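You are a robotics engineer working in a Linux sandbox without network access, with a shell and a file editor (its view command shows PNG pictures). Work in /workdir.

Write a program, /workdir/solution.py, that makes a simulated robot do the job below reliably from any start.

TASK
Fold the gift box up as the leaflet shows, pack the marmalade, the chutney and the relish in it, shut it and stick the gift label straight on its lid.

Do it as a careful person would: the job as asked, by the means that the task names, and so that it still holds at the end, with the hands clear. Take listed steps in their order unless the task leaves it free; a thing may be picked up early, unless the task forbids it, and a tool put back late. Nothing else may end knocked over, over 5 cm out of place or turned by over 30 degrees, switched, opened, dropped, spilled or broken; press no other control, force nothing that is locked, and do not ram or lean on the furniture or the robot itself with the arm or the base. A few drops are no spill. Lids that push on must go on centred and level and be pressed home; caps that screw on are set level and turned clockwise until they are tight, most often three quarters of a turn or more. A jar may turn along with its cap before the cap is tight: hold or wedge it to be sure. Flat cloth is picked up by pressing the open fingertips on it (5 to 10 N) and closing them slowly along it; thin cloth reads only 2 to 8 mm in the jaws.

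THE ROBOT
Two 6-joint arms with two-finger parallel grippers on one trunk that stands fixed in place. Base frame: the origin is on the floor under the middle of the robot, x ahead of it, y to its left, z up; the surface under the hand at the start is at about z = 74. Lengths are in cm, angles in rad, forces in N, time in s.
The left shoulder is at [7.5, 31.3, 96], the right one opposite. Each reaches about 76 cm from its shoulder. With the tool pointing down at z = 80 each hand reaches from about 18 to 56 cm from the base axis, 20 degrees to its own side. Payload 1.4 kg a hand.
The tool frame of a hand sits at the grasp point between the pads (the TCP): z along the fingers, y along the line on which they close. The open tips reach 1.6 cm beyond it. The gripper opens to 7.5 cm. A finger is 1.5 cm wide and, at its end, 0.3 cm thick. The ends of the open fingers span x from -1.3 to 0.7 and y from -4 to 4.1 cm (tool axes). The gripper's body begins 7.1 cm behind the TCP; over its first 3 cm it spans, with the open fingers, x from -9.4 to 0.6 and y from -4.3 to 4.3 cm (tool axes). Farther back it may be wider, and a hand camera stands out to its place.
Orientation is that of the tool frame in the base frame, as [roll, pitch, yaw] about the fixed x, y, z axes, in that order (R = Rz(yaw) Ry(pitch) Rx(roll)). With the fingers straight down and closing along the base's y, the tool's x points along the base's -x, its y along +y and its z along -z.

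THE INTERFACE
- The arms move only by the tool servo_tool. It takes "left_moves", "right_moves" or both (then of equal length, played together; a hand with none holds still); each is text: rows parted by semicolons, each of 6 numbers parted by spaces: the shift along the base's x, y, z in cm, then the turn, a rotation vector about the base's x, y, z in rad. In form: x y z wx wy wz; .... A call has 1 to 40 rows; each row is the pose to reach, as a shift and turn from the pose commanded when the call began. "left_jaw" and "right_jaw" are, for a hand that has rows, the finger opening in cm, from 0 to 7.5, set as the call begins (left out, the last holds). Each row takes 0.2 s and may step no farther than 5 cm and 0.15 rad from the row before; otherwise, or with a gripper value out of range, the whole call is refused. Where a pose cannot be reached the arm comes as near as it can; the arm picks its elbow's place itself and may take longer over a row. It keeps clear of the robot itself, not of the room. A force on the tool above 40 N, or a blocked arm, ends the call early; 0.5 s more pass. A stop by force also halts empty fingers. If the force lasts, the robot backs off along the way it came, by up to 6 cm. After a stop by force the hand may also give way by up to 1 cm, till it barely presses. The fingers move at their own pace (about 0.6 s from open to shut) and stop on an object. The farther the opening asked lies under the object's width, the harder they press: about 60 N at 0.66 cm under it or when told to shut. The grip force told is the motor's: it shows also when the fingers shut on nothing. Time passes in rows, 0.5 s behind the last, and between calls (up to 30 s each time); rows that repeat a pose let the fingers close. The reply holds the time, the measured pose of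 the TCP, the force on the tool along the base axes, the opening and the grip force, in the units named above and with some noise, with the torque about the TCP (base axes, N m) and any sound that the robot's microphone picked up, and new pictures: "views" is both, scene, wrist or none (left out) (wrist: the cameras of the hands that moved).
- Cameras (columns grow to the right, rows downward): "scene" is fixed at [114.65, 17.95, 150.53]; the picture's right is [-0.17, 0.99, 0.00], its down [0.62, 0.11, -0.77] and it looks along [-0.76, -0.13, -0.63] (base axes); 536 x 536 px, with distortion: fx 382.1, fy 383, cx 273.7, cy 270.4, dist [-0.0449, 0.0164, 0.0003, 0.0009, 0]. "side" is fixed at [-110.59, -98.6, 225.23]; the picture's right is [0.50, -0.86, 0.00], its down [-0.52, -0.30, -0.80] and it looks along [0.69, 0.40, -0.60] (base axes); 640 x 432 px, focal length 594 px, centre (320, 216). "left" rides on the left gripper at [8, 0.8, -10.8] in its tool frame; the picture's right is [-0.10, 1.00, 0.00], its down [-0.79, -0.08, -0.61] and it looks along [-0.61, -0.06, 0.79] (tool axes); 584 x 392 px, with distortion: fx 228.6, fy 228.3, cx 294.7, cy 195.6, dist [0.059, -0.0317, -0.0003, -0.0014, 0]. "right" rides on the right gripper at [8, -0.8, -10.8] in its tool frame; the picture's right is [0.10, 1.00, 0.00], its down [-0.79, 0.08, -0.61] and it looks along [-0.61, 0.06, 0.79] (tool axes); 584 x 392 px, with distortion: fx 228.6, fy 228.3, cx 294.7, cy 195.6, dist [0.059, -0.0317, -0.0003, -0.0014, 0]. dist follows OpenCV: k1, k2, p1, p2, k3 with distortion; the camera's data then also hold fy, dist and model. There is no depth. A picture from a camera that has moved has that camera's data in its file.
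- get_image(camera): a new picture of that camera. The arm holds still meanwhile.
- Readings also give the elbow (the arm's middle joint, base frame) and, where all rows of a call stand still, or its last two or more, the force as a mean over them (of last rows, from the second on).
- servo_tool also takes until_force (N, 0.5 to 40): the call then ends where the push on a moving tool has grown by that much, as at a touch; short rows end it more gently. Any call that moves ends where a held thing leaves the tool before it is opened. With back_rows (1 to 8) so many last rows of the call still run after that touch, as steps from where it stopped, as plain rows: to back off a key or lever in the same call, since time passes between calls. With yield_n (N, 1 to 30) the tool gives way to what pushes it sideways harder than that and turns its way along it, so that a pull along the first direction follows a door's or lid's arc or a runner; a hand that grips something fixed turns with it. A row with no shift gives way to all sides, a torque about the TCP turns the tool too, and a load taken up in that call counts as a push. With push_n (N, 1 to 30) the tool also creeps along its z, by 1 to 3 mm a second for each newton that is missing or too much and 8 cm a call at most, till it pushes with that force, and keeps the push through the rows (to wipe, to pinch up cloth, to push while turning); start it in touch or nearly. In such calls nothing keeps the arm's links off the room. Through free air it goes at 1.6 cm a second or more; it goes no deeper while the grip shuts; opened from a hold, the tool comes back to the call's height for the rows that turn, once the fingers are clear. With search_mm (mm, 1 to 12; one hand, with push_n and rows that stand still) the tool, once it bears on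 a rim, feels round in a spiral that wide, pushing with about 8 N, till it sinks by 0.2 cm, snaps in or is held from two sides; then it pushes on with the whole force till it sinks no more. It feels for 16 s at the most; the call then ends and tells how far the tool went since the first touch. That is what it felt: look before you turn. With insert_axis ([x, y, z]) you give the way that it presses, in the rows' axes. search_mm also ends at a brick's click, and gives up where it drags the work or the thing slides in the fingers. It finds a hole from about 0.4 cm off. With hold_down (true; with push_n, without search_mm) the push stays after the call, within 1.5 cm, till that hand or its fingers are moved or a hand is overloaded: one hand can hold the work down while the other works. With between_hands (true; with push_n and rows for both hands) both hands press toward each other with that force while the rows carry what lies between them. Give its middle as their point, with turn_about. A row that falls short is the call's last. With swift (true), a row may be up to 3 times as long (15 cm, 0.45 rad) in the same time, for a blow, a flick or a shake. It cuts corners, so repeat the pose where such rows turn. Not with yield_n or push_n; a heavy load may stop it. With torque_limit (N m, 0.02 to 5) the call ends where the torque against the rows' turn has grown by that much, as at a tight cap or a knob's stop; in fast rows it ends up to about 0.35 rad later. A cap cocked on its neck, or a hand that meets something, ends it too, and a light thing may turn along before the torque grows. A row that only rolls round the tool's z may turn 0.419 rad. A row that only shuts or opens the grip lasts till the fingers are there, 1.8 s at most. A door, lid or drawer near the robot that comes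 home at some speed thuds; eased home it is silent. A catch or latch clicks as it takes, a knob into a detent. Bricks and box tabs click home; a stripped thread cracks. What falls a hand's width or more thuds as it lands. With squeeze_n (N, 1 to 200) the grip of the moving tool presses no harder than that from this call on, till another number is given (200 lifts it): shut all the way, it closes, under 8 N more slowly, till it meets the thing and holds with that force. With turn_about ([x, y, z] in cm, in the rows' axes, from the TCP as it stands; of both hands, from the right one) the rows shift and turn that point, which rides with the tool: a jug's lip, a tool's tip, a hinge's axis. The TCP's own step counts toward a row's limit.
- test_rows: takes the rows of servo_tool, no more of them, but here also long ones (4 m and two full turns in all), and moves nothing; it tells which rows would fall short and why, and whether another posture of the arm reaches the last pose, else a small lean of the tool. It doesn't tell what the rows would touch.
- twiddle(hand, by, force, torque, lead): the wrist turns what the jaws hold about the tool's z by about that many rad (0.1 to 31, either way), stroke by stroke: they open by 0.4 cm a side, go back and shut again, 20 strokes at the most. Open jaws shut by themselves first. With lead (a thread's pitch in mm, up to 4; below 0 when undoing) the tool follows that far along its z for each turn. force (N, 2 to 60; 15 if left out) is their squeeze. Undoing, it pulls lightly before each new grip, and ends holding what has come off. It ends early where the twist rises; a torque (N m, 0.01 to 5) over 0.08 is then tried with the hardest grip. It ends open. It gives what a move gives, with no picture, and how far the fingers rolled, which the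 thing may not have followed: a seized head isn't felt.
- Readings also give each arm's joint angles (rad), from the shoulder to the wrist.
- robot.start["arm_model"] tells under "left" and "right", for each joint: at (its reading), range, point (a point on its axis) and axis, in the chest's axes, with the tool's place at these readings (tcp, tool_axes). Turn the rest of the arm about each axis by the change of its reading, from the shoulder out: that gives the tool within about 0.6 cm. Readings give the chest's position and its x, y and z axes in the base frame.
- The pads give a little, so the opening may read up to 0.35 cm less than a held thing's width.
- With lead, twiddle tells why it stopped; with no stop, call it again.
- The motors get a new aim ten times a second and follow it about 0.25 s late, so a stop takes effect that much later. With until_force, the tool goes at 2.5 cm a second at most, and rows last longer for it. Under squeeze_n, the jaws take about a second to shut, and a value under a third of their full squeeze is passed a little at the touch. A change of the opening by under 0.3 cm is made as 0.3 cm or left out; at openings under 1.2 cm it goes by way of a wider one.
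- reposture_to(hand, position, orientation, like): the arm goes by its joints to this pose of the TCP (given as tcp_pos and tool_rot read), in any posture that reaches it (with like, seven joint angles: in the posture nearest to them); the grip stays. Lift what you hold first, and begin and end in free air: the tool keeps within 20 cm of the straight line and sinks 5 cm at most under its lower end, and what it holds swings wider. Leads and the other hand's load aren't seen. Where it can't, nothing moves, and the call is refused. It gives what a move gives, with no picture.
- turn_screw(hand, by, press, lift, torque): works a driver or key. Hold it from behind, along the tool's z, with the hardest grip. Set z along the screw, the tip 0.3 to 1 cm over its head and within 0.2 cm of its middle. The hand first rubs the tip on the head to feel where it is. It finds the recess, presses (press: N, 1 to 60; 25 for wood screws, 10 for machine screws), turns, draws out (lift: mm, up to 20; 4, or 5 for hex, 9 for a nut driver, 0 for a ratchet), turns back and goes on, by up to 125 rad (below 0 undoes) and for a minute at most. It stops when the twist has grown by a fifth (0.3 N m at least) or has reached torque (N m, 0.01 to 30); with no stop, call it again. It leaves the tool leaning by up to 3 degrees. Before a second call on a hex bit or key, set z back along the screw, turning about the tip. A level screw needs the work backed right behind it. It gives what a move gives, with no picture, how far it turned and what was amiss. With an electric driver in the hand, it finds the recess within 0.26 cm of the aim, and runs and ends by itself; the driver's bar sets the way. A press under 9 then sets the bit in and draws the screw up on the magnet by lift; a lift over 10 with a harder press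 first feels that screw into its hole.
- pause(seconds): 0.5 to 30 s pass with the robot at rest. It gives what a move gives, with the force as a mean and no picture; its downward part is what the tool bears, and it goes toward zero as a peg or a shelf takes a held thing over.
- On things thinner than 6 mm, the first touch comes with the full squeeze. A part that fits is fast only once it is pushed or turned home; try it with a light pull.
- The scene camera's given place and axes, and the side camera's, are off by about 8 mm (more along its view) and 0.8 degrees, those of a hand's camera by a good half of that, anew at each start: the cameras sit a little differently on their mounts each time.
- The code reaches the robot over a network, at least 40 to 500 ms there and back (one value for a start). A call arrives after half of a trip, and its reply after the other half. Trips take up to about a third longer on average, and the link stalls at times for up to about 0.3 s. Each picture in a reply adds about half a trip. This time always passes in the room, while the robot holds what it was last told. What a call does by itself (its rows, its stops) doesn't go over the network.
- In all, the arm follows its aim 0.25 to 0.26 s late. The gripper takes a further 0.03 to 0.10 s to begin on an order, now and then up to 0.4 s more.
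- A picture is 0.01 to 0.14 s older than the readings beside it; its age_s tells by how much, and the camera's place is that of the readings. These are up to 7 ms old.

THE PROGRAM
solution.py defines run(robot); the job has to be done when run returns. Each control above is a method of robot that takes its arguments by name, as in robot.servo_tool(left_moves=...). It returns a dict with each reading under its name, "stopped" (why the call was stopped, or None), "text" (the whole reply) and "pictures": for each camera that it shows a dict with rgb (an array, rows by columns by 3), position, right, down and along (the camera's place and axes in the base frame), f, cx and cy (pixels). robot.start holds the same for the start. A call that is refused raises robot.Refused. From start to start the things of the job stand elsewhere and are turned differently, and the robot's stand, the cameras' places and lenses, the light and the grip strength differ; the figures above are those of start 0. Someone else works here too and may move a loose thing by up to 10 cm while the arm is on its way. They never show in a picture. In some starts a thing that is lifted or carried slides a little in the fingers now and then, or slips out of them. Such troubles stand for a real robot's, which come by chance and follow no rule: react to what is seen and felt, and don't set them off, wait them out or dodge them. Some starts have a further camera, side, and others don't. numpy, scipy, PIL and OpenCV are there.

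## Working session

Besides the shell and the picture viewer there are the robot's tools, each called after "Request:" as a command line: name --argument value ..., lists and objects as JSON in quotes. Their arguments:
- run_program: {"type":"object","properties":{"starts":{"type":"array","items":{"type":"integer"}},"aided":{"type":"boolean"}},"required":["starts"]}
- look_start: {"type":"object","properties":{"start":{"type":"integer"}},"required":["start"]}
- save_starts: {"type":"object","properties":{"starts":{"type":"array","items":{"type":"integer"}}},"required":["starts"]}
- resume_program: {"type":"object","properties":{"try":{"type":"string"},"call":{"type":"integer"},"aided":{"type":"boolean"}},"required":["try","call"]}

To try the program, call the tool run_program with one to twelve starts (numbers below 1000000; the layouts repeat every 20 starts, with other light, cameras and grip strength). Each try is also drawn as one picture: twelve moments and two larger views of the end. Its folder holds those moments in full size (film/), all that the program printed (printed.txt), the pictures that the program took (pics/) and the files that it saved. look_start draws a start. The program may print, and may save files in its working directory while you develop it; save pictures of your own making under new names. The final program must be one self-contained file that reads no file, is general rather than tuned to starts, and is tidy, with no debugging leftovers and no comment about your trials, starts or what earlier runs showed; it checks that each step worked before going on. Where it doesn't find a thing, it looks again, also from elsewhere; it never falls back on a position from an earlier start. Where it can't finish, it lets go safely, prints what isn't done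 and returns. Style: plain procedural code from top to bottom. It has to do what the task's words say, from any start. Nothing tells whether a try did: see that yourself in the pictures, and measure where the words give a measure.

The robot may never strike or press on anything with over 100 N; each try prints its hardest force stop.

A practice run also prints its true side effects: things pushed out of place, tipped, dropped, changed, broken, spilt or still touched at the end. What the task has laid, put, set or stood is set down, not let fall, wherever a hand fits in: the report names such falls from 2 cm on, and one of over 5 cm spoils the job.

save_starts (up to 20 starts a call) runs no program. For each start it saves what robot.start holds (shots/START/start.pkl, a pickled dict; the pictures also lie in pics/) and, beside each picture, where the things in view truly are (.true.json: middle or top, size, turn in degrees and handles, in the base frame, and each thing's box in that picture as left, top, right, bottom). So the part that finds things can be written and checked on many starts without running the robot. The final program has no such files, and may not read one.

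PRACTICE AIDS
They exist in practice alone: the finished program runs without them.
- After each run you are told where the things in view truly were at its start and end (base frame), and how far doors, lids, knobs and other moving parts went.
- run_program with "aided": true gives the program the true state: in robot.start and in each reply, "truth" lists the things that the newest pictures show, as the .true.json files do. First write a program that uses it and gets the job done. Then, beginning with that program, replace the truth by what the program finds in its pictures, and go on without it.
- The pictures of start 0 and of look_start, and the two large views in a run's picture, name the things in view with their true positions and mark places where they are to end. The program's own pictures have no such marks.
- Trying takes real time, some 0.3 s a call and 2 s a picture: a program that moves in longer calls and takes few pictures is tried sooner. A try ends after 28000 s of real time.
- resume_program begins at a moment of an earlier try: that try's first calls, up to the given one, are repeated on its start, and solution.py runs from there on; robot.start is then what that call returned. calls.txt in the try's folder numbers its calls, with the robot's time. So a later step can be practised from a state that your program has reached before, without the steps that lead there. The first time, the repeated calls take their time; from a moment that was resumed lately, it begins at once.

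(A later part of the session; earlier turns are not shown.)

View /workdir/v/a.png

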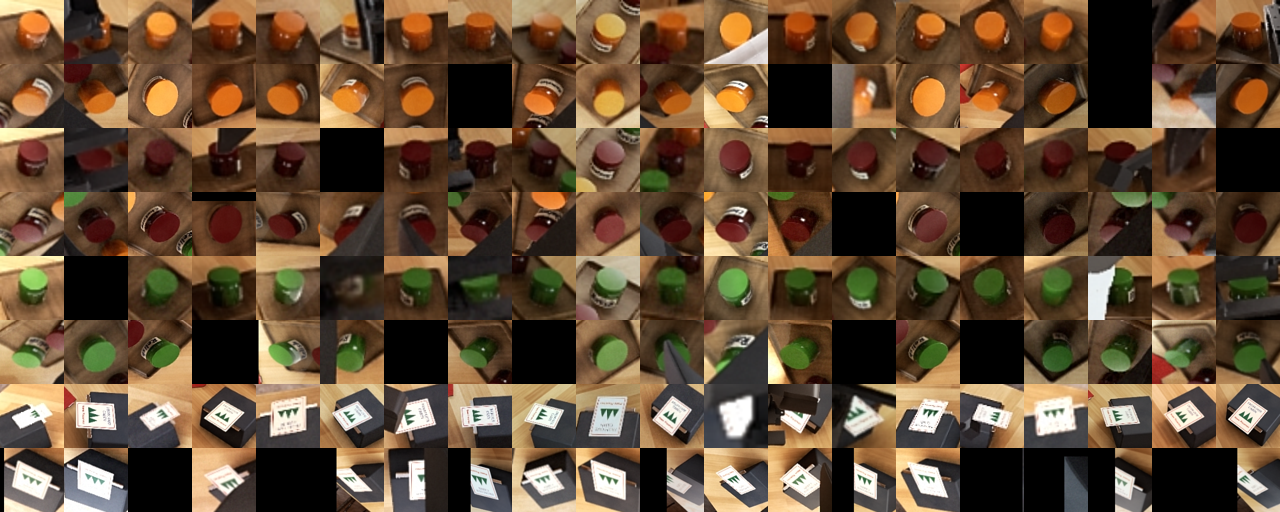

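```bash
cd /workdir && wc -l src/*.py dev/*.py && cat go
```

```text
   149 src/a_kin.py
   241 src/b_box.py
   183 src/c_ctl.py
    54 src/d_cam.py
   156 src/e_see.py
   390 src/g_fold.py
    47 src/h_pack.py
    94 src/i_shut.py
    56 src/j_label.py
    99 src/z_dbg.py
    56 dev/base.py
    80 dev/cal.py
    23 dev/col.py
   141 dev/ctl.py
    69 dev/dbg.py
    17 dev/e1.py
    36 dev/e2.py
     7 dev/e3.py
    20 dev/e4.py
    20 dev/e5.py
    21 dev/e6.py
    27 dev/e7.py
    25 dev/e8.py
    14 dev/e9.py
     2 dev/f1.py
    14 dev/f2.py
     2 dev/f3.py
    53 dev/fmap.py
    17 dev/fshow.py
    16 dev/h.py
    87 dev/kin.py
    12 dev/lay.py
    23 dev/m1.py
    15 dev/mont.py
    25 dev/o.py
     8 dev/old2new.py
    24 dev/pin.py
    10 dev/t1.py
    19 dev/t2.py
    28 dev/t3.py
    45 dev/t4.py
    22 dev/t5.py
    16 dev/t6.py
    18 dev/t7.py
    21 dev/t8.py
    49 dev/tools.py
    96 dev/vis.py
     9 dev/world.py
  2656 total
#!/bin/bash
# ./go dev/fX.py 040_start9/c68 [off]
cd /workdir; (cat src/[a-y]_*.py src/z_dbg.py dev/h.py $1; echo "FROM = '$2'"; echo "def run(robot): resume(robot, job)") > solution.py; python3 -c "import solution"
if [ -n "$3" ]; then python3 -c "
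import solution as s
s.offline('$2'); s.save_state=lambda n:0
try: s.job()
except s.Trouble as e: print('TROUBLE',e)"; fi
```

```bash
cd /workdir && cat src/a_kin.py src/b_box.py
```

```text
"""Folds the gift box, packs the three jars, shuts the lid and sticks the label on it."""
import re
from collections import namedtuple
from contextlib import suppress
from functools import lru_cache, partial
from itertools import groupby

import cv2
import numpy as np
from scipy.optimize import least_squares
from scipy.spatial.distance import cdist
from scipy.spatial.transform import Rotation

DEG = np.pi / 180
TABLE = 74.0
SIDE = {'left': 1, 'right': -1}
EX, EY, EZ = np.eye(3)
ZERO = np.zeros(3)
S = {}  # what is known of the robot and of the things on the table


class Trouble(Exception):
    """A step could not be done."""


# ---------------------------------------------------------------- poses

def unit(v):
    return np.asarray(v, float) / np.linalg.norm(v, axis=-1, keepdims=True)


def wrap(angle):
    return (angle + np.pi) % (2 * np.pi) - np.pi


def turn(axis, angle):
    """Rotation matrix, or a stack of them, about a unit axis."""
    angle = np.asarray(angle, float)[..., None, None]
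    K = np.array([[0, -axis[2], axis[1]], [axis[2], 0, -axis[0]], [-axis[1], axis[0], 0]])
    return np.eye(3) + np.sin(angle) * K + (1 - np.cos(angle)) * (K @ K)


def rotvec(v):
    return cv2.Rodrigues(np.asarray(v, float))[0]


def logrot(R):
    return Rotation.from_matrix(R).as_rotvec()


def pose(R, p):
    T = np.zeros(np.broadcast_shapes(np.shape(R)[:-2], np.shape(p)[:-1]) + (4, 4))
    T[..., :3, :3], T[..., :3, 3], T[..., 3, 3] = R, p, 1
    return T


def shift(p):
    return pose(np.eye(3), p)


def on_table(x, y, yaw):
    return pose(turn(EZ, yaw), [x, y, TABLE])


def heading(T):
    return np.arctan2(T[1, 0], T[0, 0])


def inv(T):
    return pose(T[:3, :3].T, -T[:3, :3].T @ T[:3, 3])


def apply(T, points):
    points = np.asarray(points, float)
    if T.ndim == 2:
        return (points.reshape(-1, 3) @ T[:3, :3].T + T[:3, 3]).reshape(points.shape)
    return points @ np.swapaxes(T[..., :3, :3], -1, -2) + (T[..., None, :3, 3] if points.ndim > 1 else T[..., :3, 3])


def nudge(T, x):
    return T @ pose(rotvec(x[3:]), x[:3])


def placed(R, p, point):
    """The pose with axes R that has its own point at p."""
    return pose(R, p - R @ np.asarray(point, float))


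# ---------------------------------------------------------------- the arms' kinematics

DOWN = np.diag([-1., 1., -1.])
TIP = np.array([0, 0, 1.6])
Q_LOW = np.array([-2.583, -1.536, 0.035, -1.536, 0.035, -2.059])
Q_HIGH = np.array([3.019, 2.059, 3.054, 1.536, 3.107, 2.059])
AXES = {hand: [-s * EZ, EY, EY, EY, s * EZ, -s * EX] for hand, s in SIDE.items()}
MASSES = [(1, 1.24, [0, 0, 13.2]), (2, 0.85, [12.2, 0, 5.4]), (3, 0.46, [5.8, 0, 3]), (4, 0.35, [3.5, 0, 0]), (5, 0.75, [9, 0, 0])]
STIFFNESS = np.array([8000., 8000, 8000, 1000, 1000, 1000])  # N cm per rad


def links(hand, q):
    """Frames of the six joints and of the tool."""
    places = [[6, 30 * SIDE[hand], 96], [2, 0, 0], [0, 0, 26.4], [24.5, 0, 6], [7.4, 0, 0], [0, 0, 0]]
    frames = [np.eye(4)]
    for j, zero in enumerate([0, 0, np.pi / 2, 0, np.pi / 2, 0]):
        frames.append(frames[-1] @ pose(turn(AXES[hand][j], q[..., j] - zero), places[j]))
    return frames[1:] + [frames[-1] @ pose(turn(EY, np.pi / 2), [16.63, 0, -4.4])]


def fk(hand, q):
    return links(hand, q)[-1]


def ik(hand, T):
    """Joint angles for tool poses, and the least margin to a limit (below 0: out of reach)."""
    s = SIDE[hand]
    x, y, z = np.moveaxis(apply(T, [-4.4, 0, -16.63]) - [6, 30 * s, 96], -1, 0)
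    yaw = np.arctan2(y, x)
    R = turn(EZ, -yaw) @ T[..., :3, :3] @ turn(EY, -np.pi / 2)
    pitch = wrap(np.arctan2(-R[..., 2, 0], R[..., 0, 0]) - np.pi / 2) + np.pi / 2
    aside = np.arcsin(np.clip(R[..., 1, 0], -1, 1))
    R = turn(EZ, -aside) @ turn(EY, -pitch) @ R
    roll = np.arctan2(R[..., 2, 1], R[..., 1, 1])
    out, up = np.hypot(x, y) - 2 - 7.4 * np.cos(pitch), z + 7.4 * np.sin(pitch)
    upper, fore, span = 26.4, np.hypot(24.5, 6), np.hypot(out, up)
    bend = np.arccos(np.clip((span ** 2 - upper ** 2 - fore ** 2) / (2 * upper * fore), -1, 1))
    shoulder = np.arctan2(out, up) - np.arctan2(fore * np.sin(bend), upper + fore * np.cos(bend))
    elbow = bend + np.arctan2(6, 24.5)
    q = np.stack([-s * yaw, shoulder, elbow, pitch - shoulder - elbow + np.pi / 2, np.pi / 2 + s * aside, -s * roll], -1)
    return q, np.minimum(np.minimum(q - Q_LOW, Q_HIGH - q).min(-1), (upper + fore - span) / 10)


def give(hand, q, force, point):
    """How far the joints give when a point of the tool pushes with a force."""
    frames = links(hand, q)
    at = (frames[6][..., :3, :3] @ np.asarray(point)[..., None])[..., 0] + frames[6][..., :3, 3]
    torques = [(np.cross(at - T[..., :3, 3], force) * (T[..., :3, :3] @ axis)).sum(-1) for T, axis in zip(frames, AXES[hand])]
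    return np.stack(torques, -1) / STIFFNESS


def gravity(hand, q):
    """Torques of the arm's own weight, in N m."""
    frames, torques = links(hand, q), np.zeros(6)
    for k, mass, middle in MASSES:
        for j in range(1, k + 1):
            axis, arm = frames[j][:3, :3] @ AXES[hand][j], apply(frames[k], middle) - frames[j][:3, 3]
            torques[j] += 0.0981 * mass * (arm[0] * axis[1] - arm[1] * axis[0])
    return torques


# ---------------------------------------------------------------- the blank
# The box's frame: x from the front wall to the back wall, y to the left, z up from the table.

CARD = 0.28
Panel = namedtuple('Panel', 'parent hinge out corners')  # as it lies flat: a point of its crease, the way from there, its outline


def whole(half):
    return half + [(x, -y) for x, y in half[::-1] if y]


def cut_blank():
    panels = {'base': (None, (0, 0), EX, whole([(-5.65, 9.82), (5.65, 9.82)])),
              'front': ('base', (-5.65, 0), -EX, whole([(-12.1, 9.49), (-5.65, 9.49)])),
              'back': ('base', (5.65, 0), EX, whole([(5.65, 9.49), (12.13, 9.49)])),
              'lid': ('back', (12.13, 0), EX, whole([(12.13, 8.72), (23.13, 8.72)])),
              'tuck': ('lid', (23.13, 0), EX, whole([(23.13, 8.25), (26.9, 8.25), (27.9, 7.98), (28.63, 7.25), (28.9, 6.25)]))}
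    ear = [(6.1, 9.49), (6.1, 14.25), (6.5, 14.67), (10.27, 14.67), (11.78, 12.1), (11.9, 9.49)]
    wing = [(12.4, 8.72), (12.85, 10.45), (13.9, 11.93), (15.4, 13.15), (17.1, 14.25), (20.42, 14.25), (22.4, 8.72)]
    for side, s in SIDE.items():
        for name, parent, x, corners in [('front ear', 'front', -5.65, [(-x, y) for x, y in ear[::-1]]), ('back ear', 'back', 5.65, ear), ('wing', 'lid', 12.13, wing),
                                         ('outer', 'base', 0, [(-5.77, 9.82), (-5.77, 16.33), (5.77, 16.33), (5.77, 9.82)]),
                                         ('top', side + ' outer', 0, [(-5.39, 16.33), (-5.39, 17), (5.39, 17), (5.39, 16.33)]),
                                         ('inner', side + ' top', 0, [(-5.39, 17), (-5.09, 23.2), (5.09, 23.2), (5.39, 17)])]:
            panels[side + ' ' + name] = (parent, (x, s * corners[0][1]), s * EY, [(x, s * y) for x, y in corners[::s]])
    return {name: Panel(parent, np.r_[hinge, CARD / 2], out, np.array(corners)) for name, (parent, hinge, out, corners) in panels.items()}


PANELS = cut_blank()


@lru_cache(4096)
def hinged(name, degrees):
    panel = PANELS[name]
    return placed(turn([panel.out[1], -panel.out[0], 0], degrees * DEG), panel.hinge, panel.hinge)


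def panel_frames(changes=None):
    """For each panel, the pose that takes it from the flat blank to where it is; changes may give other folds (degrees) and another 'box' pose."""
    folds = {**S['folds'], 'box': S['box'], **(changes or {})}
    frames = {None: folds['box']}
    for name, panel in PANELS.items():
        frames[name] = frames[panel.parent] @ hinged(name, folds[name])
    del frames[None]
    return frames


def crease(name, changes=None):
    """Frame on a panel's crease: x along the unfolded panel, y along the crease, z to the side that it folds to."""
    panel = PANELS[name]
    return panel_frames(changes)[panel.parent] @ pose(np.array([panel.out, np.cross(EZ, panel.out), EZ]).T, panel.hinge)


def lying(least=0.97):
    """The panels that are about level."""
    return tuple(name for name, frame in panel_frames().items() if abs(frame[2, 2]) > least)


def folded(degrees):
    return turn(-EY, np.asarray(degrees) * DEG)


def edge_normals(corners):
    along = unit(np.roll(corners, -1, 0) - corners)
    return np.c_[-along[:, 1], along[:, 0]]


def outside(corners, points):
    """About how far points lie outside a convex, clockwise outline."""
    normals = edge_normals(corners)
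    beyond = normals @ np.reshape(points[..., :2], (-1, 2)).T - (corners * normals).sum(1)[:, None]
    return beyond.max(0).reshape(points.shape[:-1])


def panel_length(name):
    return ((PANELS[name].corners - PANELS[name].hinge[:2]) @ PANELS[name].out[:2]).max()


def rest_after(name, degrees):
    """Where a panel springs back to from an angle."""
    return max(S['folds'][name], 0.58 * (degrees - 14)) if degrees >= 0 else min(S['folds'][name], 0.58 * (degrees + 14))


def resistance(name, degrees, farthest=None):
    """The torque, in N cm, with which a crease resists being held at an angle, also on the way back from a farther one; it softens as it takes a set."""
    panel, rest = PANELS[name], rest_after(name, farthest or degrees)
    return np.ptp(panel.corners @ panel.out[1::-1]) * (np.interp(max(abs(rest), S['worn'][name]), [0, 27], [0.073, 0.0125]) * (degrees - rest) + 0.08 * np.sign(degrees - (farthest or rest)))


def note_fold(name, degrees):
    S['folds'][name] = rest_after(name, degrees)
    S['worn'][name] = max(S['worn'][name], abs(S['folds'][name]))


# ---------------------------------------------------------------- room to move

def balls(xs, ys, zs, radius, margin):
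    return [(x, y, z, radius, margin) for x in xs for y in ys for z in zs]


FINGER = np.array(balls([-.3, .3], [.15], [1.35], .3, .2) + balls([-1.1, -.4, .2], [.2], [.5], .4, .25) + balls([-2, -1, .1], [.35], [-.6], .5, .3)
                  + balls([-3.1, -1.6, -.1], [.5], [-1.9], .7, .4) + balls([-4.4, -2.4, -.4], [.85], [-3.3], 1, .5)
                  + balls([-6.6, -4.6, -2.6, -.7], [1.25], [-4.9], 1.3, .6) + balls([-8.2, -5.7, -3.2, -.9], [1.4], [-6.4], 1.6, .7))
PALM = np.array(balls([-8, -5.6, -3.2, -.9], [-2.9, 0, 2.9], [-7.4], 1.7, .7) + balls([-4.4], [0], [-10.5, -13.5, -16.6], 3.3, .9)
                + balls([0, 2, 4, 6], [0], [-12.4], 1.2, .9) + balls([8.6], [0], [-11.8], 2.1, .9))
WRIST = np.array([(3.7, 0, 1, 3.6, 1.2), (3.2, 0, 6.5, 3.8, 1.2), (7.4, 0, 6.5, 4.1, 1.2)])
FOREARM = np.array([(0, 0, 0, 6.5, 1.2), (4.5, 0, 5, 5.2, 1.2), (24.5, 0, 6, 4.5, 1.2)] + balls([8, 12, 16, 20], [0], [6], 3.8, 1.2))
LOAD = np.array([(-4.4, 0, -12, 3.1, 1)])  # while the hand is empty, this ball lies within it
RADII, MARGINS = np.concatenate([FINGER, FINGER, PALM, LOAD, WRIST, FOREARM])[:, 3:].T
ON_FINGER = np.arange(len(RADII)) < 2 * len(FINGER)
ON_CAMERA = 2 * len(FINGER) + len(PALM) - 1
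BULKY = (RADII > 0.9) | (RADII < 0.35)
Block = namedtuple('Block', 'pose low high')
TRUNK = [Block(np.eye(4), [-8, -43, 80], [17, 43, 86]), Block(np.eye(4), [-5, -5, 80], [5, 5, 200])]

# A tool pose, the jaws' opening, the push and the tool's point that gives it, the folds that differ there and the panels that the fingers may touch.
Step = namedtuple('Step', 'pose jaw force point folds touch', defaults=(0, ZERO, TIP, None, ()))


def other(hand):
    return 'left' if hand == 'right' else 'right'


def body(hand, q, jaw):
    """Middles of the balls that cover the arm from its elbow on."""
    frames = links(hand, q)
    finger = FINGER[:, :3] + np.multiply.outer(jaw, EY / 2)[..., None, :]
    parts = [(6, finger), (6, finger * [1, -1, 1]), (6, PALM[:, :3]), (6, [S[hand]['load']]), (3, WRIST[:, :3]), (2, FOREARM[:, :3])]
    return np.concatenate([apply(frames[k], points) for k, points in parts], -2)


def block_distance(block, points):
    points = np.moveaxis(apply(inv(block.pose), points), -1, 0)
    beyond = np.array([np.maximum(low - part, part - high) for part, low, high in zip(points, block.low, block.high)])
    return np.sqrt((np.maximum(beyond, 0) ** 2).sum(0)) + np.minimum(beyond.max(0), 0)


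def panel_distance(name, frame, points):
    points = apply(inv(frame), points)
    return np.hypot(np.maximum(outside(PANELS[name].corners, points), 0), points[..., 2] - CARD / 2) - CARD / 2


def arms_gap(middles, others):
    these = middles[..., BULKY, :]
    gaps = (cdist(others[BULKY], these.reshape(-1, 3)) - RADII[BULKY, None]).min(0)
    return (gaps.reshape(these.shape[:-1]) - RADII[BULKY]).min(-1)


def bodies(hand, step):
    """The arm's balls as they truly are and as they are commanded, and the least margin to a joint's limit."""
    q, margin = ik(hand, step.pose)
    middles = aimed = body(hand, q, step.jaw)
    if np.any(step.force):
        q = q + give(hand, q, step.force, step.point)
        aimed = body(hand, q, step.jaw)
    q = q - S[hand]['offset']
    return middles, aimed, np.minimum(margin, np.minimum(q - Q_LOW, Q_HIGH - q).min(-1))


def arms_slack(these, those):
    return np.minimum(arms_gap(these[0], those[0]) - 1.5, arms_gap(these[1], those[1]) - 2.5)


def card_slack(middles, frames, touch):
    gaps = [panel_distance(name, frame, middles) + (name in touch) * ON_FINGER * 9 for name, frame in frames.items()]
    return (np.min(gaps, 0) - RADII - MARGINS).min(-1)


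def slack(hand, step, alone=False):
    """Room to spare, in cm, for a step or a stack of like steps; below 0 the arm is too near to something or to a limit."""
    middles, aimed, margin = bodies(hand, step)
    gaps = np.min([middles[..., 2] - TABLE + 0.6 * ON_FINGER] + [block_distance(block, middles) - S['caution'] for block in S['blocks'].values()], 0)
    own = np.linalg.norm(aimed[..., ON_CAMERA, None, :] - aimed[..., -len(FOREARM):, :], axis=-1) - RADII[ON_CAMERA] - FOREARM[:, 3]
    return np.min([(gaps - RADII - MARGINS).min(-1), card_slack(middles, panel_frames(step.folds), step.touch), 20 * margin - 1 - S['caution'], own.min(-1) - 0.5]
                  + [(block_distance(block, points) - RADII).min(-1) - 0.8 - S['caution'] for block in TRUNK for points in (middles, aimed)]
                  + ([] if alone else [arms_slack((middles, aimed), S[other(hand)]['body'])]), 0)


def slack_of_reachable(hand, step, wanted=True, alone=False):
    spare = np.full(len(step.pose), -9.0)
    able = wanted & (ik(hand, step.pose)[1] > 0.04)
    if able.any():
        parts = [np.asarray(part)[able] if np.ndim(part) > plain else part for part, plain in zip(step, (2, 0, 1, 1))]
        spare[able] = slack(hand, Step(*parts, *step[4:]), alone)
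    return spare


def tightness(spare):
    return np.exp(-2 * np.maximum(spare, -8))


def rate(hand, plans):
    """The room that each of several plans with like steps has at each step, the other arm left aside."""
    spare = [np.zeros(len(plans))]
    for steps in zip(*plans):
        stack = Step(*(np.array(part) for part in list(zip(*steps))[:4]), *steps[0][4:])
        spare.append(slack_of_reachable(hand, stack, spare[-1] > -2, True))
    return np.array(spare[1:])


def joint_distance(a, b):
    return np.linalg.norm((a - b) * [40, 40, 35, 25, 20, 10], axis=-1)


def joint_line(a, b, spacing):
    return np.linspace(a, b, int(joint_distance(a, b) / spacing) + 2)[1:]


def find_way(hand, start, goal, jaw):
    """Joint angles to pass through on a free way: two random trees are grown till they meet, and the corners are cut."""
    def spare(q):
        return slack(hand, Step(fk(hand, q), jaw))
    ends = [(q, spare(q) - 0.15) for q in (start, goal)]

    def free(a, b):
        q = joint_line(a, b, 1.0)
        return (spare(q) >= np.min([np.minimum(room + 0.06 * joint_distance(q, end), 1.0) for end, room in ends], 0)).all()
    if free(start, goal):
        return [goal]
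    chance = np.random.default_rng(0)
    trees = [[[start]], [[goal]]]
    for count in range(3000):
        tree, far_tree = trees[count % 2], trees[1 - count % 2]
        branch = tree[chance.integers(len(tree))]
        size = chance.choice([2, 5, 10])
        T = fk(hand, branch[-1])
        q, margin = ik(hand, pose(rotvec(chance.normal(0, 0.03 * size, 3)) @ T[:3, :3], T[:3, 3] + size * (chance.normal(0, 0.7, 3) + 0.6 * EZ)))
        if margin < 0.1 or not free(branch[-1], q):
            continue
        tree.append(branch + [q])
        for far in sorted(far_tree, key=lambda far: joint_distance(far[-1], q))[:3]:
            if free(q, far[-1]):
                way = (tree[-1] + far[::-1])[::-1 if count % 2 else 1]
                short, at = [], 0
                while at < len(way) - 1:
                    at = next(k for k in range(len(way) - 1, at, -1) if k == at + 1 or free(way[at], way[k]))
                    short.append(way[at])
                return short
    raise Trouble('the %s hand finds no free way' % hand)
```

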